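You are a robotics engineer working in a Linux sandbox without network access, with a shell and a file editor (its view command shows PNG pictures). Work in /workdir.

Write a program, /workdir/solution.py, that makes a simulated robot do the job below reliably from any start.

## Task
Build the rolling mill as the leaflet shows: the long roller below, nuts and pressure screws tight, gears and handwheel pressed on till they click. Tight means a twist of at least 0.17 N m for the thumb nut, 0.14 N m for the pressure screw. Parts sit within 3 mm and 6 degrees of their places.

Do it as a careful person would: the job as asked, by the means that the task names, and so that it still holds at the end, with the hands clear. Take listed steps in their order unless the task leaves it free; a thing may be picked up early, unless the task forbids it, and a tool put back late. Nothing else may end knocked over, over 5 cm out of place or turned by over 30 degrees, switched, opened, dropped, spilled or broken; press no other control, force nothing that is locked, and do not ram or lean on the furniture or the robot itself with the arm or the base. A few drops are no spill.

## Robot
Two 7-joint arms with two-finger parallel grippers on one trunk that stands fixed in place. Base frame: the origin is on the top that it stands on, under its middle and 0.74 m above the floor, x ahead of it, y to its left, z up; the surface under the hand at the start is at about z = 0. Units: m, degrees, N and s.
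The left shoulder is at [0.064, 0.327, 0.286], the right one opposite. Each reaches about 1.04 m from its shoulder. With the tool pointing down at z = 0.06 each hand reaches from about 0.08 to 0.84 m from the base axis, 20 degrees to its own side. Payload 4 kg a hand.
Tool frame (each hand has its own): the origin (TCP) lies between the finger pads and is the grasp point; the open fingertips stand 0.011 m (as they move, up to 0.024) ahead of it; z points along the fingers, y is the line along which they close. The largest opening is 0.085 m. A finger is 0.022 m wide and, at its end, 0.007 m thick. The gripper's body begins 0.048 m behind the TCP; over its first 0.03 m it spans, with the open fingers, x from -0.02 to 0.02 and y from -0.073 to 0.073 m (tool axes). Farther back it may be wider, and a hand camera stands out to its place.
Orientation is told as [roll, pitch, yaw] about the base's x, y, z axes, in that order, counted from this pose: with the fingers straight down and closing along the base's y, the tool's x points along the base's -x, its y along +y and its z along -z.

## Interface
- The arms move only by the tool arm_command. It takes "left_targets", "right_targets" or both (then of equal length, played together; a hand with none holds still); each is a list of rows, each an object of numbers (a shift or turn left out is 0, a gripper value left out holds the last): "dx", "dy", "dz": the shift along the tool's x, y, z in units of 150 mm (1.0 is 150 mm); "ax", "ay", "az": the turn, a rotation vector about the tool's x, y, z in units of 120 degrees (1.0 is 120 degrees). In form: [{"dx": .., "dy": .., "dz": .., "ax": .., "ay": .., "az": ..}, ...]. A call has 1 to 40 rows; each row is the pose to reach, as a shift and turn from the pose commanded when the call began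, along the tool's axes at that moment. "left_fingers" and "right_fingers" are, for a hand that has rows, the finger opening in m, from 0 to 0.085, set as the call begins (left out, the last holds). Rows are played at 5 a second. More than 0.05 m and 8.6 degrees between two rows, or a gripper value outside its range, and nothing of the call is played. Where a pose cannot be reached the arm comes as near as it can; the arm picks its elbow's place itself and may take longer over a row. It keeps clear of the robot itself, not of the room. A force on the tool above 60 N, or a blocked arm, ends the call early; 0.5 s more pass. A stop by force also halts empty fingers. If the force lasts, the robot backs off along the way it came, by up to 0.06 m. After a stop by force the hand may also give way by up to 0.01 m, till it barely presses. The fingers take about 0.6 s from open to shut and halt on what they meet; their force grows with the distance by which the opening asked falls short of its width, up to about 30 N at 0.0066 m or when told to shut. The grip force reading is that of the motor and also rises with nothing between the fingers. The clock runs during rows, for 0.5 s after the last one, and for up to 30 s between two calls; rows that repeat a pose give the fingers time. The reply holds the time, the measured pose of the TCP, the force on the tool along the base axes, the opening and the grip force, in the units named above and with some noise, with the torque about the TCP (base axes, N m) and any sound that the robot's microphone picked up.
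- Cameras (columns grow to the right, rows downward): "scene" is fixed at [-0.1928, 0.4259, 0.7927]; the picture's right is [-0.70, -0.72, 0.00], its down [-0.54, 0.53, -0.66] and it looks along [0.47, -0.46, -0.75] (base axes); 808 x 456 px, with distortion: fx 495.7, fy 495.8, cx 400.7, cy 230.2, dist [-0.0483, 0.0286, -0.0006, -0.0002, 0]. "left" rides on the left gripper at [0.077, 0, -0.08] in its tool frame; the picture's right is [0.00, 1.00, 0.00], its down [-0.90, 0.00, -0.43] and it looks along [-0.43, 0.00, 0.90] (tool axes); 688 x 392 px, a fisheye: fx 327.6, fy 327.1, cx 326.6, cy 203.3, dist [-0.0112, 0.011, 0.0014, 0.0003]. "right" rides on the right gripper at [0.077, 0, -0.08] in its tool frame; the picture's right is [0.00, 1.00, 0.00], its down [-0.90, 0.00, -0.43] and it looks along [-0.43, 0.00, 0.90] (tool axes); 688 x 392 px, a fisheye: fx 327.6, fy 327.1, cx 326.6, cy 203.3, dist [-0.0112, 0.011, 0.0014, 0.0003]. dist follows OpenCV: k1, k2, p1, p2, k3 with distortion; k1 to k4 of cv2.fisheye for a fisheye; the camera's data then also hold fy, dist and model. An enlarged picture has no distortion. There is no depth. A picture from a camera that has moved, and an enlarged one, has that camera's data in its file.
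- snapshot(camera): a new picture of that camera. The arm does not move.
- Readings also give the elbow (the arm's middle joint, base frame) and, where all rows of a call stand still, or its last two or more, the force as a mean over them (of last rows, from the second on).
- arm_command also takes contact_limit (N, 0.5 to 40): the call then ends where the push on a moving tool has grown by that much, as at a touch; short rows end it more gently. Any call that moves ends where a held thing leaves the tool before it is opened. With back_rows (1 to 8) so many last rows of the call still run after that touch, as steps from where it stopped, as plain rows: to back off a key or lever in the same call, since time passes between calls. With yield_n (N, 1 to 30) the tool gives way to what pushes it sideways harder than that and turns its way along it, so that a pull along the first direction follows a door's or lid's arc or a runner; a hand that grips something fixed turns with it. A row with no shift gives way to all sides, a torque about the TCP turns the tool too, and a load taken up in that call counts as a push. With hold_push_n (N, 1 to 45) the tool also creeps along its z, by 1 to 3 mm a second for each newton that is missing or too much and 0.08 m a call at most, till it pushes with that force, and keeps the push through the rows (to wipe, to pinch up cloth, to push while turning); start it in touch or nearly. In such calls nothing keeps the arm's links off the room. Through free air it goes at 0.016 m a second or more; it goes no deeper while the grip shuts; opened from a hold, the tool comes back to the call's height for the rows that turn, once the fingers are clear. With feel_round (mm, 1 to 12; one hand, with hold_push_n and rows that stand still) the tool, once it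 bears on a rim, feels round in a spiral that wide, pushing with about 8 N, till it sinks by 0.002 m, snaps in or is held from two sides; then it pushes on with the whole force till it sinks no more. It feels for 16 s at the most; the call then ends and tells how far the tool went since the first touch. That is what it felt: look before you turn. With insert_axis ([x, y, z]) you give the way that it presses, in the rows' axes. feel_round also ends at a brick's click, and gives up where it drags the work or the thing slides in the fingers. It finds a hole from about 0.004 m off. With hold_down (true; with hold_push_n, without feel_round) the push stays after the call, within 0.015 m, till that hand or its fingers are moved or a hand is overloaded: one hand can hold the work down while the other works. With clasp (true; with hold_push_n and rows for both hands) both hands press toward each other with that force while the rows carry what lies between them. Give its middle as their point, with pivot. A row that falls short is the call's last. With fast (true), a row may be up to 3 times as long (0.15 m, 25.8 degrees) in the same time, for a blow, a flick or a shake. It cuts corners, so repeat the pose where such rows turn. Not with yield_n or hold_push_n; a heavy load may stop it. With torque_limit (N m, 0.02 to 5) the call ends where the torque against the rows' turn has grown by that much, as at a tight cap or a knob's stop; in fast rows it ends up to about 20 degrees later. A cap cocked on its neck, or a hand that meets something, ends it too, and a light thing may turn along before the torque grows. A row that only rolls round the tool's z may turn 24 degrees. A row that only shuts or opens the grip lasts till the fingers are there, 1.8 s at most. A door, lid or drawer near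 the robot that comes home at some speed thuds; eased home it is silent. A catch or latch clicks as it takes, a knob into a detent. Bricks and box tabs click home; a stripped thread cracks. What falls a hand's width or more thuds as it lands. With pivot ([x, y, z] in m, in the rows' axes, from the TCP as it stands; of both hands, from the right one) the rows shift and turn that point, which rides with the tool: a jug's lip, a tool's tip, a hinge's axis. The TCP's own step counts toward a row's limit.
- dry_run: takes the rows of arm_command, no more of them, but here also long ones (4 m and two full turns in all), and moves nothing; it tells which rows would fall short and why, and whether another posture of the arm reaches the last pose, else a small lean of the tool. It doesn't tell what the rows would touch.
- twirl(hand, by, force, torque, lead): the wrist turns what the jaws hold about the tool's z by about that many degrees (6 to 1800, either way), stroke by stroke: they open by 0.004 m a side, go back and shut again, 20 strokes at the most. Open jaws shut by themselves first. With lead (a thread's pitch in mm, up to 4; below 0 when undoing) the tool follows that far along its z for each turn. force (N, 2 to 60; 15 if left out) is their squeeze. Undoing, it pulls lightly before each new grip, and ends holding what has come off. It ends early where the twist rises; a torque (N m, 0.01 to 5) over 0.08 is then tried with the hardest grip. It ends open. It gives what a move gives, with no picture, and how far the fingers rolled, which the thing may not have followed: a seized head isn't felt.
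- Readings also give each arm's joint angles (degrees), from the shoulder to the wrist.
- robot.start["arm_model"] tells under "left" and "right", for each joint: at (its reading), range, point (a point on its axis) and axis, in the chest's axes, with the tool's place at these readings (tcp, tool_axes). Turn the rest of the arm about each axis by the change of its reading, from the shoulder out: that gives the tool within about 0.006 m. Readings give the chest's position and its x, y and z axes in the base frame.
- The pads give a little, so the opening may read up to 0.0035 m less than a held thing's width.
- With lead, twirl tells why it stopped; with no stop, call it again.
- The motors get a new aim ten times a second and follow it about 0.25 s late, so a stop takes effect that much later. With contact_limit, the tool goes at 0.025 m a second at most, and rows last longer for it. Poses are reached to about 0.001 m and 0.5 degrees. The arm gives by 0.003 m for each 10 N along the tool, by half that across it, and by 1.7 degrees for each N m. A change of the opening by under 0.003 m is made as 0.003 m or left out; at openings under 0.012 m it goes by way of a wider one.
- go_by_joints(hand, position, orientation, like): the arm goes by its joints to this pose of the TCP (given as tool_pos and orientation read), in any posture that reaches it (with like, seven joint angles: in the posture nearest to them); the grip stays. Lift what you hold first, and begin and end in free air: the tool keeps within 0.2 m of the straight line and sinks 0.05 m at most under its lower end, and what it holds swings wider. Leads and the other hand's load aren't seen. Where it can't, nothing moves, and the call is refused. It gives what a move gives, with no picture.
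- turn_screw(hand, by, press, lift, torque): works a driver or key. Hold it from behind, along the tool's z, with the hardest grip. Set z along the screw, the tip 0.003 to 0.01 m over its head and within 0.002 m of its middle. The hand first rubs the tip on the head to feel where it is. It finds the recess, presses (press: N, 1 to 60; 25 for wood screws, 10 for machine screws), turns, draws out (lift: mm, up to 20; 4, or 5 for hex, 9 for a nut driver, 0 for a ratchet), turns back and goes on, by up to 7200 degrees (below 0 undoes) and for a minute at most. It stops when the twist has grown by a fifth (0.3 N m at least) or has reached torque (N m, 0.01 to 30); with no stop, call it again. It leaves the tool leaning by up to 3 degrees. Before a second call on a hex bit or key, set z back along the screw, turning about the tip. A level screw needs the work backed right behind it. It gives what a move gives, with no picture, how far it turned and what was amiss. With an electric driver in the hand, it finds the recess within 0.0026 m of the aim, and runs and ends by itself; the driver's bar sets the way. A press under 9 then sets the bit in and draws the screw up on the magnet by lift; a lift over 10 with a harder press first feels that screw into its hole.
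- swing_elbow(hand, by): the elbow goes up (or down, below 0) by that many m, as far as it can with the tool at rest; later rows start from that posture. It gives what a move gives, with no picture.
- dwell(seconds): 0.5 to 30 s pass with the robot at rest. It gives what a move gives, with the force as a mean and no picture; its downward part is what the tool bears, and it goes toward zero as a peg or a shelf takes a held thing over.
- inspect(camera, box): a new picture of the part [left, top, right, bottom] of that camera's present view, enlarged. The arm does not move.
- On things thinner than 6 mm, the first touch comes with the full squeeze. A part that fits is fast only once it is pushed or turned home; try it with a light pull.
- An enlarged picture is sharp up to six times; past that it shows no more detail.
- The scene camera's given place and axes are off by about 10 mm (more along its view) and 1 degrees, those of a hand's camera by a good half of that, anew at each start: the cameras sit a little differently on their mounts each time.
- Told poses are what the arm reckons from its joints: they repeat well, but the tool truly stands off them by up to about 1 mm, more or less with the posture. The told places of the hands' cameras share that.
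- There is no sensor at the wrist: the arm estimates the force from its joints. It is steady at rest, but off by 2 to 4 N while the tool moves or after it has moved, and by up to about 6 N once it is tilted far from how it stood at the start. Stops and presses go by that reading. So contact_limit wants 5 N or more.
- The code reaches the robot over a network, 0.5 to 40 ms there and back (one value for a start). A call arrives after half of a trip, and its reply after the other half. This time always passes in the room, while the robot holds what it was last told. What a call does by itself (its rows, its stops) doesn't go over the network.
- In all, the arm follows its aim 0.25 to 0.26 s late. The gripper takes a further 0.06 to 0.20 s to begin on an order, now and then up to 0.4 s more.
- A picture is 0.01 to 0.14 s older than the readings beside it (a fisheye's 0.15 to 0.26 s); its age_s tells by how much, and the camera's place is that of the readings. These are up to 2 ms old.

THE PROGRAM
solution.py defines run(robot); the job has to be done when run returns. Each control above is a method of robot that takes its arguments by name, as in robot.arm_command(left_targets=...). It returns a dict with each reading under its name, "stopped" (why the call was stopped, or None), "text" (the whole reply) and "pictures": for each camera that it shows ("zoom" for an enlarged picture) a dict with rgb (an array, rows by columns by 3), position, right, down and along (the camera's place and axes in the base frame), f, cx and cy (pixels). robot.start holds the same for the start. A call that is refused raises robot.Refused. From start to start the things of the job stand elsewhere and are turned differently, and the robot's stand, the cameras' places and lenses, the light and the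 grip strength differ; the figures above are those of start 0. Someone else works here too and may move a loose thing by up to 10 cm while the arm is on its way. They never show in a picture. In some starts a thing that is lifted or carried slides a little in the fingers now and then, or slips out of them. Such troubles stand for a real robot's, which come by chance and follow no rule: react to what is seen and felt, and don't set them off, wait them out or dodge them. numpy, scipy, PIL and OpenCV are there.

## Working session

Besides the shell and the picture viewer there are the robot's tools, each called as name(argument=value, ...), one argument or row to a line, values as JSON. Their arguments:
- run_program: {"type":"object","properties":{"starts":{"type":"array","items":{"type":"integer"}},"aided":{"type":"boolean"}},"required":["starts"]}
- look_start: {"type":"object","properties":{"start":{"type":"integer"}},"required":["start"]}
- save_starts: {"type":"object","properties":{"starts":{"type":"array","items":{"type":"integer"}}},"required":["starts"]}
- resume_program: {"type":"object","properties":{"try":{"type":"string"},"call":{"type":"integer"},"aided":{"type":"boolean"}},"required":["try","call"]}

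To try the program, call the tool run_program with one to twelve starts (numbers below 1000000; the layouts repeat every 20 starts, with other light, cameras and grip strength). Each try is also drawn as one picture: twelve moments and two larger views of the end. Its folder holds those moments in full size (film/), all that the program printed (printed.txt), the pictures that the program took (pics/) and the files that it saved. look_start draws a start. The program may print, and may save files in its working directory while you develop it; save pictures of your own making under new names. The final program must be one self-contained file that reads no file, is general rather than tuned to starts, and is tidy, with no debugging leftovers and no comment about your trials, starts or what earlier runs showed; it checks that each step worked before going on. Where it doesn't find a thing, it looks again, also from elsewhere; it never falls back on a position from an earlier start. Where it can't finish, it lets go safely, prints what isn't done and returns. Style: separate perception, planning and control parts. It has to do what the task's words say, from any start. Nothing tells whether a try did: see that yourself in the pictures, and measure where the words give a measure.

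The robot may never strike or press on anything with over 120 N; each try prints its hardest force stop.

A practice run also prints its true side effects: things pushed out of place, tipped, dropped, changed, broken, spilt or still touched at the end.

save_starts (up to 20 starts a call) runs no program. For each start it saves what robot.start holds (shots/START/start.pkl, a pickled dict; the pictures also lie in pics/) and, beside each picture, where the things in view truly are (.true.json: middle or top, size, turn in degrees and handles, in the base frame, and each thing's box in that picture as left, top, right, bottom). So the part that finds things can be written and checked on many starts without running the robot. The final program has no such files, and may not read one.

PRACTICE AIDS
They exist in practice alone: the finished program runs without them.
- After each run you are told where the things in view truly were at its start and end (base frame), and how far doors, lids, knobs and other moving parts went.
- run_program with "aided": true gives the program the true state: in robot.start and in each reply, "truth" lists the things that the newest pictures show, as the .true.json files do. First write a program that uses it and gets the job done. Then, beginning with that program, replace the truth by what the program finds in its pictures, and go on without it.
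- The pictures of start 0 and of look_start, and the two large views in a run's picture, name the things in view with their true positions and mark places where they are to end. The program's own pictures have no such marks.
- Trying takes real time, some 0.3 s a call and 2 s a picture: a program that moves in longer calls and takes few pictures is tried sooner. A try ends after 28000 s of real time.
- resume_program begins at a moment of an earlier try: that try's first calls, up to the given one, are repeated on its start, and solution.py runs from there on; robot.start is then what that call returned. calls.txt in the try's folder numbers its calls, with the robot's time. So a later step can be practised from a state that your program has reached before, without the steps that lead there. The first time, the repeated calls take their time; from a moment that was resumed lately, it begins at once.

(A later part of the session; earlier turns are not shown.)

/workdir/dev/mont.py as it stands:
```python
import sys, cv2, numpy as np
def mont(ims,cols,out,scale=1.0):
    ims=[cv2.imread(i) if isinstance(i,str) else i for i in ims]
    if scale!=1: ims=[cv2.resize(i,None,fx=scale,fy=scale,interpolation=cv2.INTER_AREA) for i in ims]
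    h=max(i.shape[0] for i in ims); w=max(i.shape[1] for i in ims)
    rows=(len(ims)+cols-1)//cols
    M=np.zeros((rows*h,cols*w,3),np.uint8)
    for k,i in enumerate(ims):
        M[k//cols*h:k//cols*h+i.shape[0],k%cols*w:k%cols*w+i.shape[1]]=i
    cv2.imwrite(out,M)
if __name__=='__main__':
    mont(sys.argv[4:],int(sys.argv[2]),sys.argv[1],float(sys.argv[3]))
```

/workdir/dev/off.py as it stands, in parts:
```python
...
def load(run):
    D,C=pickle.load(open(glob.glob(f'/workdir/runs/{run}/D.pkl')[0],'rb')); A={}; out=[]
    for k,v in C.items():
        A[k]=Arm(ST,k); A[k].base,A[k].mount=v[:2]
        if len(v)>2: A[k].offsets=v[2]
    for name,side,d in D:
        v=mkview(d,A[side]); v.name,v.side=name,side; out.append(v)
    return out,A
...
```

run_program(
  starts=[1,4,5,7,9,10,12,13,14,17],
)

```text
start 1: the program ran to its end; ended at 152 s after 80 calls; force stops 0; side effects: none; picture: runs/013_start1/film.png
truly, at the start (base frame, m): short bearing block middle [0.232, -0.033, 0.019], turned 51.0 degrees; tall bearing block middle [0.122, 0.023, 0.015], turned 90.0 degrees; short bearing block middle [0.23, 0.172, 0.019], turned -90.0 degrees; short bearing block middle [0.306, 0.246, 0.013], turned 114.0 degrees; tall bearing block middle [0.32, 0.121, 0.027], turned -99.0 degrees; short bearing block middle [0.292, 0.172, 0.019], turned -90.0 degrees; long roller middle [0.38, 0.108, 0.027], turned 180.0 degrees; short roller middle [0.4, -0.304, 0.027], turned 180.0 degrees; top bridge middle [0.323, -0.298, 0.027], turned -90.0 degrees; brass gear middle [0.245, -0.274, 0.027], turned 180.0 degrees; black gear middle [0.245, -0.329, 0.027], turned 180.0 degrees; handwheel middle [0.245, -0.39, 0.05], turned 180.0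 degrees; thumb nut middle [0.232, -0.177, 0.02], turned -167.0 degrees; pressure screw middle [0.19, -0.304, 0.02], turned 178.0 degrees; thumb nut middle [0.157, -0.214, 0.008], turned -7.0 degrees; pressure screw middle [0.128, 0.107, 0.01], turned 89.0 degrees
truly, at the end (base frame, m): short bearing block middle [0.232, -0.033, 0.019], turned 51.0 degrees; tall bearing block middle [0.122, 0.023, 0.015], turned 90.0 degrees; short bearing block middle [0.23, 0.172, 0.019], turned -90.0 degrees; short bearing block middle [0.306, 0.246, 0.013], turned 114.0 degrees; tall bearing block middle [0.32, 0.121, 0.027], turned -99.0 degrees; short bearing block middle [0.292, 0.172, 0.019], turned -90.0 degrees; long roller middle [0.38, 0.108, 0.027], turned 180.0 degrees; short roller middle [0.4, -0.304, 0.027], turned 180.0 degrees; top bridge middle [0.323, -0.298, 0.027], turned -90.0 degrees; brass gear middle [0.245, -0.274, 0.027], turned 180.0 degrees; black gear middle [0.245, -0.329, 0.027], turned 180.0 degrees; handwheel middle [0.245, -0.39, 0.05], turned 180.0 degrees; thumb nut middle [0.232, -0.177, 0.02], turned -167.0 degrees; pressure screw middle [0.19, -0.304, 0.02], turned 178.0 degrees; thumb nut middle [0.157, -0.214, 0.008], turned -7.0 degrees; pressure screw middle [0.128, 0.107, 0.01], turned 89.0 degrees

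start 4: the program ran to its end; ended at 157 s after 81 calls; force stops 0; side effects: none; picture: runs/013_start4/film.png
truly, at the start (base frame, m): short bearing block middle [0.231, -0.032, 0.019], turned -156.0 degrees; tall bearing block middle [0.157, 0.283, 0.011], turned 138.0 degrees; short bearing block middle [0.23, 0.322, 0.019], turned -90.0 degrees; short bearing block middle [0.28, 0.194, 0.019], turned -105.0 degrees; tall bearing block middle [0.388, 0.148, 0.027], turned 65.0 degrees; short bearing block middle [0.292, 0.322, 0.019], turned -90.0 degrees; long roller middle [0.38, 0.258, 0.027], turned 180.0 degrees; short roller middle [0.4, -0.154, 0.027], turned 180.0 degrees; top bridge middle [0.323, -0.148, 0.027], turned -90.0 degrees; brass gear middle [0.245, -0.124, 0.027], turned 180.0 degrees; black gear middle [0.245, -0.179, 0.027], turned 180.0 degrees; handwheel middle [0.245, -0.24, 0.05], turned 180.0 degrees; thumb nut middle [0.22, -0.087, 0.02], turned 75.0 degrees; pressure screw middle [0.156, 0.186, 0.01], turned 156.0 degrees; thumb nut middle [0.146, -0.158, 0.008], turned -85.0 degrees; pressure screw middle [0.142, -0.084, 0.011], turned 144.0 degrees
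truly, at the end (base frame, m): short bearing block middle [0.231, -0.032, 0.019], turned -156.0 degrees; tall bearing block middle [0.157, 0.283, 0.011], turned 138.0 degrees; short bearing block middle [0.23, 0.322, 0.019], turned -90.0 degrees; short bearing block middle [0.28, 0.194, 0.019], turned -105.0 degrees; tall bearing block middle [0.388, 0.148, 0.027], turned 65.0 degrees; short bearing block middle [0.292, 0.322, 0.019], turned -90.0 degrees; long roller middle [0.38, 0.258, 0.027], turned 180.0 degrees; short roller middle [0.4, -0.154, 0.027], turned 180.0 degrees; top bridge middle [0.323, -0.148, 0.027], turned -90.0 degrees; brass gear middle [0.245, -0.124, 0.027], turned 180.0 degrees; black gear middle [0.245, -0.179, 0.027], turned 180.0 degrees; handwheel middle [0.245, -0.24, 0.05], turned 180.0 degrees; thumb nut middle [0.22, -0.087, 0.02], turned 75.0 degrees; pressure screw middle [0.156, 0.186, 0.01], turned 156.0 degrees; thumb nut middle [0.146, -0.158, 0.008], turned -85.0 degrees; pressure screw middle [0.142, -0.084, 0.011], turned 144.0 degrees

start 5: the program ran to its end; ended at 151 s after 80 calls; force stops 0; side effects: none; picture: runs/013_start5/film.png
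truly, at the start (base frame, m): short bearing block middle [0.117, 0.042, 0.007], turned -109.0 degrees; tall bearing block middle [0.231, 0.006, 0.027], turned -93.0 degrees; short bearing block middle [0.23, 0.172, 0.019], turned -90.0 degrees; short bearing block middle [0.372, 0.223, 0.019], turned 83.0 degrees; tall bearing block middle [0.428, 0.206, 0.027], turned 17.0 degrees; short bearing block middle [0.292, 0.172, 0.019], turned -90.0 degrees; long roller middle [0.38, 0.108, 0.027], turned 180.0 degrees; short roller middle [0.4, -0.304, 0.027], turned 180.0 degrees; top bridge middle [0.323, -0.298, 0.027], turned -90.0 degrees; brass gear middle [0.245, -0.274, 0.027], turned 180.0 degrees; black gear middle [0.245, -0.329, 0.027], turned 180.0 degrees; handwheel middle [0.245, -0.39, 0.05], turned -180.0 degrees; thumb nut middle [0.169, -0.059, 0.008], turned 53.0 degrees; pressure screw middle [0.148, -0.346, 0.011], turned 81.0 degrees; thumb nut middle [0.166, -0.256, 0.008], turned -74.0 degrees; pressure screw middle [0.195, -0.116, 0.02], turned -165.0 degrees
truly, at the end (base frame, m): short bearing block middle [0.117, 0.042, 0.007], turned -109.0 degrees; tall bearing block middle [0.231, 0.006, 0.027], turned -93.0 degrees; short bearing block middle [0.23, 0.172, 0.019], turned -90.0 degrees; short bearing block middle [0.372, 0.223, 0.019], turned 83.0 degrees; tall bearing block middle [0.428, 0.206, 0.027], turned 17.0 degrees; short bearing block middle [0.292, 0.172, 0.019], turned -90.0 degrees; long roller middle [0.38, 0.108, 0.027], turned 180.0 degrees; short roller middle [0.4, -0.304, 0.027], turned 180.0 degrees; top bridge middle [0.323, -0.298, 0.027], turned -90.0 degrees; brass gear middle [0.245, -0.274, 0.027],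 turned 180.0 degrees; black gear middle [0.245, -0.329, 0.027], turned 180.0 degrees; handwheel middle [0.245, -0.39, 0.05], turned -180.0 degrees; thumb nut middle [0.169, -0.059, 0.008], turned 53.0 degrees; pressure screw middle [0.148, -0.346, 0.011], turned 81.0 degrees; thumb nut middle [0.166, -0.256, 0.008], turned -74.0 degrees; pressure screw middle [0.195, -0.116, 0.02], turned -165.0 degrees

start 7: the program ran to its end; ended at 160 s after 80 calls; force stops 0; side effects: none; picture: runs/013_start7/film.png
truly, at the start (base frame, m): short bearing block middle [0.224, 0.158, 0.019], turned 165.0 degrees; tall bearing block middle [0.164, 0.239, 0.015], turned -142.0 degrees; short bearing block middle [0.23, 0.272, 0.019], turned -90.0 degrees; short bearing block middle [0.27, 0.097, 0.019], turned 16.0 degrees; tall bearing block middle [0.179, 0.323, 0.022], turned -41.0 degrees; short bearing block middle [0.292, 0.272, 0.019], turned -90.0 degrees; long roller middle [0.38, 0.208, 0.027], turned 180.0 degrees; short roller middle [0.4, -0.204, 0.027], turned 180.0 degrees; top bridge middle [0.323, -0.198, 0.027], turned -90.0 degrees; brass gear middle [0.245, -0.174, 0.027], turned 180.0 degrees; black gear middle [0.245, -0.229, 0.027], turned 180.0 degrees; handwheel middle [0.245, -0.29, 0.05], turned 180.0 degrees; thumb nut middle [0.138, -0.191, 0.008], turned -112.0 degrees; pressure screw middle [0.154, -0.095, 0.011], turned -93.0 degrees; thumb nut middle [0.242, 0.027, 0.02], turned 10.0 degrees; pressure screw middle [0.161, -0.248, 0.011], turned -108.0 degrees
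truly, at the end (base frame, m): short bearing block middle [0.224, 0.158, 0.019], turned 165.0 degrees; tall bearing block middle [0.164, 0.239, 0.015], turned -142.0 degrees; short bearing block middle [0.23, 0.272, 0.019], turned -90.0 degrees; short bearing block middle [0.27, 0.097, 0.019], turned 16.0 degrees; tall bearing block middle [0.179, 0.323, 0.022], turned -41.0 degrees; short bearing block middle [0.292, 0.272, 0.019], turned -90.0 degrees; long roller middle [0.38, 0.208, 0.027], turned 180.0 degrees; short roller middle [0.4, -0.204, 0.027], turned 180.0 degrees; top bridge middle [0.323, -0.198, 0.027], turned -90.0 degrees; brass gear middle [0.245, -0.174, 0.027], turned 180.0 degrees; black gear middle [0.245, -0.229, 0.027], turned 180.0 degrees; handwheel middle [0.245, -0.29, 0.05], turned 180.0 degrees; thumb nut middle [0.138, -0.191, 0.008], turned -112.0 degrees; pressure screw middle [0.154, -0.095, 0.011], turned -93.0 degrees; thumb nut middle [0.242, 0.027, 0.02], turned 10.0 degrees; pressure screw middle [0.161, -0.248, 0.011], turned -108.0 degrees

start 9: the program ran to its end; ended at 164 s after 77 calls; force stops 0; side effects: none; picture: runs/013_start9/film.png
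truly, at the start (base frame, m): short bearing block middle [0.126, 0.096, 0.014], turned -58.0 degrees; tall bearing block middle [0.071, 0.08, 0.015], turned 81.0 degrees; short bearing block middle [0.18, 0.222, 0.019], turned -90.0 degrees; short bearing block middle [0.295, 0.291, 0.015], turned 52.0 degrees; tall bearing block middle [0.234, 0.051, 0.027], turned 146.0 degrees; short bearing block middle [0.242, 0.222, 0.019], turned -90.0 degrees; long roller middle [0.33, 0.158, 0.027], turned 180.0 degrees; short roller middle [0.35, -0.254, 0.027], turned 180.0 degrees; top bridge middle [0.273, -0.248, 0.027], turned -90.0 degrees; brass gear middle [0.195, -0.224, 0.027], turned 180.0 degrees; black gear middle [0.195, -0.279, 0.027], turned 180.0 degrees; handwheel middle [0.195, -0.34, 0.05], turned 180.0 degrees; thumb nut middle [0.11, -0.241, 0.008], turned 69.0 degrees; pressure screw middle [0.122, -0.199, 0.017], turned -161.0 degrees; thumb nut middle [0.196, -0.151, 0.02], turned 15.0 degrees; pressure screw middle [0.165, 0.024, 0.023], turned 143.0 degrees
truly, at the end (base frame, m): short bearing block middle [0.126, 0.096, 0.014], turned -58.0 degrees; tall bearing block middle [0.071, 0.08, 0.015], turned 81.0 degrees; short bearing block middle [0.18, 0.222, 0.019], turned -90.0 degrees; short bearing block middle [0.295, 0.291, 0.015], turned 52.0 degrees; tall bearing block middle [0.234, 0.051, 0.027], turned 146.0 degrees; short bearing block middle [0.242, 0.222, 0.019], turned -90.0 degrees; long roller middle [0.33, 0.158, 0.027], turned 180.0 degrees; short roller middle [0.35, -0.254, 0.027], turned 180.0 degrees; top bridge middle [0.273, -0.248, 0.027], turned -90.0 degrees; brass gear middle [0.195, -0.224, 0.027], turned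 180.0 degrees; black gear middle [0.195, -0.279, 0.027], turned 180.0 degrees; handwheel middle [0.195, -0.34, 0.05], turned 180.0 degrees; thumb nut middle [0.11, -0.241, 0.008], turned 69.0 degrees; pressure screw middle [0.122, -0.199, 0.017], turned -161.0 degrees; thumb nut middle [0.196, -0.151, 0.02], turned 15.0 degrees; pressure screw middle [0.165, 0.024, 0.023], turned 143.0 degrees

start 10: the program ran to its end; ended at 163 s after 74 calls; force stops 0; side effects: none; picture: runs/013_start10/film.png
truly, at the start (base frame, m): short bearing block middle [0.101, 0.155, 0.007], turned 40.0 degrees; tall bearing block middle [0.179, 0.159, 0.027], turned 142.0 degrees; short bearing block middle [0.18, 0.272, 0.019], turned -90.0 degrees; short bearing block middle [0.26, 0.17, 0.019], turned -167.0 degrees; tall bearing block middle [0.393, 0.256, 0.022], turned -93.0 degrees; short bearing block middle [0.242, 0.272, 0.019], turned -90.0 degrees; long roller middle [0.33, 0.208, 0.027], turned 180.0 degrees; short roller middle [0.35, -0.204, 0.027], turned 180.0 degrees; top bridge middle [0.273, -0.198, 0.027], turned -90.0 degrees; brass gear middle [0.195, -0.174, 0.027], turned 180.0 degrees; black gear middle [0.195, -0.229, 0.027], turned 180.0 degrees; handwheel middle [0.195, -0.29, 0.05], turned 180.0 degrees; thumb nut middle [0.108, -0.055, 0.008], turned 151.0 degrees; pressure screw middle [0.102, 0.233, 0.011], turned -7.0 degrees; thumb nut middle [0.107, -0.212, 0.008], turned 10.0 degrees; pressure screw middle [0.17, 0.051, 0.023], turned 175.0 degrees
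truly, at the end (base frame, m): short bearing block middle [0.101, 0.155, 0.007], turned 40.0 degrees; tall bearing block middle [0.179, 0.159, 0.027], turned 142.0 degrees; short bearing block middle [0.18, 0.272, 0.019], turned -90.0 degrees; short bearing block middle [0.26, 0.17, 0.019], turned -167.0 degrees; tall bearing block middle [0.393, 0.256, 0.022], turned -93.0 degrees; short bearing block middle [0.242, 0.272, 0.019], turned -90.0 degrees; long roller middle [0.33, 0.208, 0.027], turned 180.0 degrees; short roller middle [0.35, -0.204, 0.027], turned 180.0 degrees; top bridge middle [0.273, -0.198, 0.027], turned -90.0 degrees; brass gear middle [0.195, -0.174, 0.027], turned 180.0 degrees; black gear middle [0.195, -0.229, 0.027], turned 180.0 degrees; handwheel middle [0.195, -0.29, 0.05], turned 180.0 degrees; thumb nut middle [0.108, -0.055, 0.008], turned 151.0 degrees; pressure screw middle [0.102, 0.233, 0.011], turned -7.0 degrees; thumb nut middle [0.107, -0.212, 0.008], turned 10.0 degrees; pressure screw middle [0.17, 0.051, 0.023], turned 175.0 degrees

start 12: the program ran to its end; ended at 156 s after 80 calls; force stops 0; side effects: none; picture: runs/013_start12/film.png
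truly, at the start (base frame, m): short bearing block middle [0.255, 0.154, 0.019], turned 167.0 degrees; tall bearing block middle [0.167, 0.213, 0.015], turned 104.0 degrees; short bearing block middle [0.23, 0.322, 0.019], turned -90.0 degrees; short bearing block middle [0.336, 0.321, 0.019], turned 1.0 degrees; tall bearing block middle [0.332, 0.266, 0.027], turned 144.0 degrees; short bearing block middle [0.292, 0.322, 0.019], turned -90.0 degrees; long roller middle [0.38, 0.258, 0.027], turned 180.0 degrees; short roller middle [0.4, -0.154, 0.027], turned 180.0 degrees; top bridge middle [0.323, -0.148, 0.027], turned -90.0 degrees; brass gear middle [0.245, -0.124, 0.027], turned 180.0 degrees; black gear middle [0.245, -0.179, 0.027], turned 180.0 degrees; handwheel middle [0.245, -0.24, 0.05], turned 180.0 degrees; thumb nut middle [0.177, 0.139, 0.008], turned -132.0 degrees; pressure screw middle [0.246, -0.04, 0.023], turned -168.0 degrees; thumb nut middle [0.174, 0.032, 0.012], turned 92.0 degrees; pressure screw middle [0.173, -0.101, 0.011], turned -60.0 degrees
truly, at the end (base frame, m): short bearing block middle [0.255, 0.154, 0.019], turned 167.0 degrees; tall bearing block middle [0.167, 0.213, 0.015], turned 104.0 degrees; short bearing block middle [0.23, 0.322, 0.019], turned -90.0 degrees; short bearing block middle [0.336, 0.321, 0.019], turned 1.0 degrees; tall bearing block middle [0.332, 0.266, 0.027], turned 144.0 degrees; short bearing block middle [0.292, 0.322, 0.019], turned -90.0 degrees; long roller middle [0.38, 0.258, 0.027], turned 180.0 degrees; short roller middle [0.4, -0.154, 0.027], turned 180.0 degrees; top bridge middle [0.323, -0.148, 0.027], turned -90.0 degrees; brass gear middle [0.245, -0.124, 0.027], turned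 180.0 degrees; black gear middle [0.245, -0.179, 0.027], turned 180.0 degrees; handwheel middle [0.245, -0.24, 0.05], turned 180.0 degrees; thumb nut middle [0.177, 0.139, 0.008], turned -132.0 degrees; pressure screw middle [0.246, -0.04, 0.023], turned -168.0 degrees; thumb nut middle [0.174, 0.032, 0.012], turned 92.0 degrees; pressure screw middle [0.173, -0.101, 0.011], turned -60.0 degrees

start 13: the program ran to its end; ended at 157 s after 81 calls; force stops 0; side effects: none; picture: runs/013_start13/film.png
truly, at the start (base frame, m): short bearing block middle [0.167, -0.207, 0.007], turned 161.0 degrees; tall bearing block middle [0.159, -0.08, 0.011], turned 6.0 degrees; short bearing block middle [0.23, 0.222, 0.019], turned -90.0 degrees; short bearing block middle [0.278, 0.052, 0.019], turned 39.0 degrees; tall bearing block middle [0.311, -0.142, 0.027], turned -162.0 degrees; short bearing block middle [0.292, 0.222, 0.019], turned -90.0 degrees; long roller middle [0.38, 0.158, 0.027], turned 180.0 degrees; short roller middle [0.4, -0.254, 0.027], turned 180.0 degrees; top bridge middle [0.323, -0.248, 0.027], turned -90.0 degrees; brass gear middle [0.245, -0.224, 0.027], turned 180.0 degrees; black gear middle [0.245, -0.279, 0.027], turned 180.0 degrees; handwheel middle [0.245, -0.34, 0.05], turned 180.0 degrees; thumb nut middle [0.242, -0.097, 0.02], turned -179.0 degrees; pressure screw middle [0.191, -0.269, 0.019], turned -164.0 degrees; thumb nut middle [0.154, 0.09, 0.008], turned -68.0 degrees; pressure screw middle [0.132, 0.21, 0.011], turned 159.0 degrees
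truly, at the end (base frame, m): short bearing block middle [0.167, -0.207, 0.007], turned 161.0 degrees; tall bearing block middle [0.159, -0.08, 0.011], turned 6.0 degrees; short bearing block middle [0.23, 0.222, 0.019], turned -90.0 degrees; short bearing block middle [0.278, 0.052, 0.019], turned 39.0 degrees; tall bearing block middle [0.311, -0.142, 0.027], turned -162.0 degrees; short bearing block middle [0.292, 0.222, 0.019], turned -90.0 degrees; long roller middle [0.38, 0.158, 0.027], turned 180.0 degrees; short roller middle [0.4, -0.254, 0.027], turned 180.0 degrees; top bridge middle [0.323, -0.248, 0.027], turned -90.0 degrees; brass gear middle [0.245, -0.224, 0.027], turned 180.0 degrees; black gear middle [0.245, -0.279, 0.027], turned 180.0 degrees; handwheel middle [0.245, -0.34, 0.05], turned 180.0 degrees; thumb nut middle [0.242, -0.097, 0.02], turned -179.0 degrees; pressure screw middle [0.191, -0.269, 0.019], turned -164.0 degrees; thumb nut middle [0.154, 0.09, 0.008], turned -68.0 degrees; pressure screw middle [0.132, 0.21, 0.011], turned 159.0 degrees

start 14: the program ran to its end; ended at 150 s after 73 calls; force stops 0; side effects: none; picture: runs/013_start14/film.png
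truly, at the start (base frame, m): short bearing block middle [0.1, 0.234, 0.007], turned 4.0 degrees; tall bearing block middle [0.168, 0.251, 0.027], turned 82.0 degrees; short bearing block middle [0.18, 0.372, 0.019], turned -90.0 degrees; short bearing block middle [0.314, 0.411, 0.019], turned 12.0 degrees; tall bearing block middle [0.277, 0.008, 0.027], turned -9.0 degrees; short bearing block middle [0.242, 0.372, 0.019], turned -90.0 degrees; long roller middle [0.33, 0.308, 0.027], turned 180.0 degrees; short roller middle [0.35, -0.104, 0.027], turned 180.0 degrees; top bridge middle [0.273, -0.098, 0.027], turned -90.0 degrees; brass gear middle [0.195, -0.074, 0.027], turned 180.0 degrees; black gear middle [0.195, -0.129, 0.027], turned 180.0 degrees; handwheel middle [0.195, -0.19, 0.05], turned 180.0 degrees; thumb nut middle [0.2, 0.01, 0.02], turned 126.0 degrees; pressure screw middle [0.102, 0.16, 0.011], turned 159.0 degrees; thumb nut middle [0.143, -0.022, 0.02], turned 94.0 degrees; pressure screw middle [0.102, -0.095, 0.011], turned -79.0 degrees
truly, at the end (base frame, m): short bearing block middle [0.1, 0.234, 0.007], turned 4.0 degrees; tall bearing block middle [0.168, 0.251, 0.027], turned 82.0 degrees; short bearing block middle [0.18, 0.372, 0.019], turned -90.0 degrees; short bearing block middle [0.314, 0.411, 0.019], turned 12.0 degrees; tall bearing block middle [0.277, 0.008, 0.027], turned -9.0 degrees; short bearing block middle [0.242, 0.372, 0.019], turned -90.0 degrees; long roller middle [0.33, 0.308, 0.027], turned 180.0 degrees; short roller middle [0.35, -0.104, 0.027], turned 180.0 degrees; top bridge middle [0.273, -0.098, 0.027], turned -90.0 degrees; brass gear middle [0.195, -0.074, 0.027], turned 180.0 degrees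; black gear middle [0.195, -0.129, 0.027], turned 180.0 degrees; handwheel middle [0.195, -0.19, 0.05], turned 180.0 degrees; thumb nut middle [0.2, 0.01, 0.02], turned 126.0 degrees; pressure screw middle [0.102, 0.16, 0.011], turned 159.0 degrees; thumb nut middle [0.143, -0.022, 0.02], turned 94.0 degrees; pressure screw middle [0.102, -0.095, 0.011], turned -79.0 degrees

start 17: the program ran to its end; ended at 151 s after 80 calls; force stops 0; side effects: none; picture: runs/013_start17/film.png
truly, at the start (base frame, m): short bearing block middle [0.182, 0.034, 0.016], turned 41.0 degrees; tall bearing block middle [0.146, 0.114, 0.015], turned -90.0 degrees; short bearing block middle [0.23, 0.172, 0.019], turned -90.0 degrees; short bearing block middle [0.306, -0.007, 0.019], turned -46.0 degrees; tall bearing block middle [0.429, 0.124, 0.027], turned -4.0 degrees; short bearing block middle [0.292, 0.172, 0.019], turned -90.0 degrees; long roller middle [0.38, 0.108, 0.027], turned 180.0 degrees; short roller middle [0.4, -0.304, 0.027], turned 180.0 degrees; top bridge middle [0.323, -0.298, 0.027], turned -90.0 degrees; brass gear middle [0.245, -0.274, 0.027], turned 180.0 degrees; black gear middle [0.245, -0.329, 0.027], turned 180.0 degrees; handwheel middle [0.245, -0.39, 0.05], turned 180.0 degrees; thumb nut middle [0.124, 0.064, 0.008], turned 80.0 degrees; pressure screw middle [0.169, -0.121, 0.015], turned 162.0 degrees; thumb nut middle [0.143, -0.208, 0.008], turned -127.0 degrees; pressure screw middle [0.172, -0.03, 0.016], turned 170.0 degrees
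truly, at the end (base frame, m): short bearing block middle [0.182, 0.034, 0.016], turned 41.0 degrees; tall bearing block middle [0.146, 0.114, 0.015], turned -90.0 degrees; short bearing block middle [0.23, 0.172, 0.019], turned -90.0 degrees; short bearing block middle [0.306, -0.007, 0.019], turned -46.0 degrees; tall bearing block middle [0.429, 0.124, 0.027], turned -4.0 degrees; short bearing block middle [0.292, 0.172, 0.019], turned -90.0 degrees; long roller middle [0.38, 0.108, 0.027], turned 180.0 degrees; short roller middle [0.4, -0.304, 0.027], turned 180.0 degrees; top bridge middle [0.323, -0.298, 0.027], turned -90.0 degrees; brass gear middle [0.245, -0.274, 0.027], turned 180.0 degrees; black gear middle [0.245, -0.329, 0.027], turned 180.0 degrees; handwheel middle [0.245, -0.39, 0.05], turned 180.0 degrees; thumb nut middle [0.124, 0.064, 0.008], turned 80.0 degrees; pressure screw middle [0.169, -0.121, 0.015], turned 162.0 degrees; thumb nut middle [0.143, -0.208, 0.008], turned -127.0 degrees; pressure screw middle [0.172, -0.03, 0.016], turned 170.0 degrees
```

```bash
cd /workdir; grep -h -v " err " runs/013_*/log.txt | cut -c1-170
```

```text
start [434.9 149.8 353.3] [  0.2  17.6 -35.5  80.4  10.1  85.3 144.5] [ 481.  -253.4  317.4] [-29.3  28.1 -63.1  83.5  25.   83.5 146.2]
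bench [330.45 -94.09   0.  ] [0. 0. 0.] 0.6438901527461813
cal left 8 8 [325.83 -97.11   0.02] [-0.04 -0.01  0.08] [-2.07 -1.14 -6.35] [ 0.36 -0.01 -0.23] [ 0.   -0.03  0.04 -0.04 -0.06 -0.05  0.  ]
cal right 8 8 [325.14 -97.22   0.14] [-0.04 -0.01  0.17] [ 0.04 -0.09 10.68] [-0.23  0.15 -0.31] [ 0.    0.02  0.05 -0.05 -0.    0.06  0.  ]
start [391.9 241.1 375.7] [ -2.    4.8 -18.5  89.2   1.5  86.2 163.5] [453.8 -76.7 374. ] [ 22.3  22.5 -16.9  67.    6.4  91.4 142.1]
bench [270.12   1.96   0.  ] [0. 0. 0.] 0.6312154696132597
skip 0 35
cal left 7 7 [275.48   1.84   0.04] [ 0.01 -0.04 -0.5 ] [1.37 1.54 1.65] [-0.25 -0.2   0.05] [ 0.   -0.01  0.02  0.    0.01  0.03  0.  ]
skip 0 35
cal right 7 7 [275.24   1.71   0.05] [-0.01 -0.04  0.12] [-0.28 -1.97 -4.08] [ 0.37  0.02 -0.15] [ 0.   -0.04 -0.05  0.02  0.01 -0.04  0.  ]
start [420.7 463.9 364.1] [  28.1   14.2   63.5   86.8  -12.7   86.6 -144.6] [375.2 -25.6 350.4] [ 43.8  17.3   0.   77.7   0.   85.  136.2]
bench [333.75  45.96   0.  ] [0. 0. 0.] 0.6575235619109522
cal left 8 8 [325.61  52.04   0.32] [-0.02  0.01  0.03] [ 3.73 -4.11 -0.56] [ 0.42 -0.01 -0.28] [ 0.    0.   -0.02  0.03  0.03  0.04  0.  ]
cal right 8 8 [325.12  51.2   -0.15] [-0.   -0.03  0.09] [0.   1.65 3.27] [ 0.47 -0.47 -0.03] [ 0.    0.01 -0.05  0.02 -0.02  0.03  0.  ]
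start [442.2 124.3 281.5] [  8.1  21.1 -28.5  88.   10.3  73.5 142.2] [ 477.1 -260.6  301.1] [-34.3  32.8 -72.7  86.7  31.4  83.4 140.6]
bench [326.06 -57.6    0.  ] [0. 0. 0.] 0.6328404289892753
cal left 8 8 [324.63 -48.32   0.47] [-0.03 -0.02  0.03] [ 2.48 -1.92 -5.64] [-0.32  0.87  0.15] [ 0.    0.03 -0.02 -0.04  0.01  0.01  0.  ]
cal right 8 8 [325.93 -48.04   0.21] [-0.03 -0.01  0.06] [-4.49 -5.07 -2.38] [ 0.65 -0.14 -0.04] [ 0.    0.1  -0.04 -0.02 -0.    0.02  0.  ]
start [382.1 497.1 335.3] [  -0.8    7.4   31.1   94.2   -3.8   79.4 -147.6] [376.4   9.5 323.2] [ 46.6  21.3  -0.3  77.    0.1  81.7 133. ]
bench [270.65  97.94   0.  ] [0. 0. 0.] 0.6314212978008883
cal left 8 8 [274.84 101.     0.34] [-0.01  0.    0.11] [5.66 3.6  0.55] [-0.33 -0.28  0.03] [ 0.    0.05 -0.09 -0.04 -0.01  0.01  0.  ]
skip 0 35
cal right 7 7 [275.22 101.55  -0.  ] [-0.01 -0.03  0.24] [ 0.36  0.51 -3.07] [-0.1  -0.03  0.25] [ 0.    0.    0.03  0.02 -0.   -0.03  0.  ]
TROUBLE the right arm has no free way [-165.14 -107.81  240.37]
TROUBLE the right arm has no free way [ 380.06 -429.75  603.38]
start [369.2  73.1 370.9] [ 34.1  12.4  -7.   80.8   1.5  87.  138.9] [ 418.8 -189.4  357.5] [-16.3  15.4 -49.6  84.9  11.7  85.  146.9]
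bench [322.81 -96.81   0.  ] [0. 0. 0.] 0.5575885602859928
cal left 8 8 [325.44 -97.61   0.1 ] [-0.03 -0.03  0.04] [1.43 1.84 9.4 ] [ 0.1  -0.61  0.29] [ 0.    0.01  0.04 -0.06 -0.01 -0.    0.  ]
cal right 8 8 [324.8  -97.94   0.  ] [-0.01 -0.05 -0.15] [-1.76  2.   -9.04] [0.3  0.12 0.02] [ 0.   -0.01 -0.04 -0.04 -0.03  0.02  0.  ]
start [406.6 215.  294.9] [ -8.5  11.3 -32.2  98.2   6.4  72.2 154.9] [ 424.6 -178.5  364.6] [-13.3  16.6 -48.8  82.1  12.5  86.8 145. ]
bench [330.49  46.26   0.  ] [0. 0. 0.] 0.6620246993825154
cal left 8 8 [324.54  52.22  -0.25] [-0.05 -0.02  0.04] [1.33 0.48 2.82] [0.71 0.31 0.2 ] [ 0.    0.01 -0.04  0.06 -0.01 -0.05  0.  ]
cal right 8 8 [325.21  51.75  -0.4 ] [-0.01 -0.01  0.04] [4.51 4.07 6.29] [ 0.3  -0.48 -0.06] [ 0.    0.02 -0.03  0.02  0.05  0.03  0.  ]
start [447.8 104.3 321.2] [ 12.4  21.4 -26.3  79.7   9.5  80.9 141.4] [ 491.5 -233.5  298.6] [-26.3  32.1 -65.2  83.6  29.2  82.4 140.7]
bench [325.27 -95.78   0.  ] [0. 0. 0.] 0.6768497454230311
cal left 8 8 [325.53 -97.87   0.22] [-0.01 -0.02  0.26] [-0.99  4.25  0.27] [ 0.31 -0.42 -0.37] [ 0.    0.02  0.11  0.03 -0.03  0.01  0.  ]
cal right 8 8 [325.77 -98.    -0.54] [ 0.02 -0.01  0.22] [ 4.11 -3.29 -8.99] [ 0.23 -0.31 -0.14] [ 0.    0.03  0.1  -0.06 -0.04  0.1   0.  ]
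start [444.3 118.  298.9] [  3.1  22.8 -37.9  84.5  14.2  77.4 138.1] [ 468.7 -275.5  358.9] [-37.8  30.5 -77.4  79.8  29.8  92.4 143.7]
bench [326.98  -1.27   0.  ] [0. 0. 0.] 0.6247697974217311
cal left 8 8 [325.2    2.06   0.57] [-0.03  0.    0.01] [-0.24 -1.67  4.48] [-0.2   0.27  0.31] [ 0.   -0.04 -0.01  0.02  0.01 -0.    0.  ]
cal right 8 8 [324.83   2.03   0.19] [-0.03 -0.02 -0.13] [-1.05 -3.82 -8.21] [ 0.55 -0.01  0.01] [ 0.    0.03 -0.03 -0.01  0.04  0.04  0.  ]
start [420.8 185.2 301.1] [  0.   13.9 -27.6  93.4   6.6  74.3 151.4] [ 435.3 -147.4  329.6] [ -2.8  19.1 -40.2  84.   12.2  81.3 142.1]
bench [274.38 -54.24   0.  ] [0. 0. 0.] 0.6023074423139422
skip 0 35
cal left 7 7 [274.61 -48.47   0.51] [ 0.01 -0.06  0.18] [ 6.11  0.13 -3.16] [-0.05  0.07 -0.14] [ 0.   -0.02 -0.02  0.02  0.    0.    0.  ]
cal right 8 8 [275.51 -48.75   0.31] [ 0.01 -0.04  0.09] [ 1.81 -0.37  7.49] [-0.31 -0.58 -0.39] [ 0.    0.11 -0.03 -0.   -0.1   0.    0.  ]
```

```bash
cd /workdir/dev; tail -8 ../runs/013_start14/log.txt | cut -c1-140; cat > t2.py <<'E'
from off import *
ims=[]
for s in (1,9,13,17,14):
    V,A=load(f'013_start{s}'); T=[v for v in V if v.name=='tile']
    ims+=[v.rgb[:,:,::-1] for v in (T[1],T[2],T[3],T[5],T[6])]
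mont(ims,5,'/tmp/a.png',.5)
E
python t2.py
```

```text
right err [0.09 0.15] q [  54.8   14.4    2.7  115.3  -24.6   35.  -123.7] dq 3.0 132.1 1.3
right err [0.55 0.23] q [  69.6   41.3    1.6   50.9    3.6   99.8 -158. ] dq 2.0 137.0 1.3
cal right 7 7 [275.22 101.55  -0.  ] [-0.01 -0.03  0.24] [ 0.36  0.51 -3.07] [-0.1  -0.03  0.25] [ 0.    0.    0.03  0.02 -0.   -0.03  0.  ]
right err [0.47 0.07] q [  68.4   25.3   -1.4   89.3   11.    74.1 -133.8] dq 1.0 142.0 1.4
right err [0.32 0.15] q [  56.4    1.8    2.2  121.2   13.2   63.  -121.1] dq 2.0 145.0 0.8
right err [0.77 0.14] q [ 109.2  -10.2   -0.4  131.9    8.9   68.7 -143.8] dq 1.0 149.1 1.1
TROUBLE the right arm has no free way [-165.14 -107.81  240.37]
TROUBLE the right arm has no free way [ 380.06 -429.75  603.38]
```

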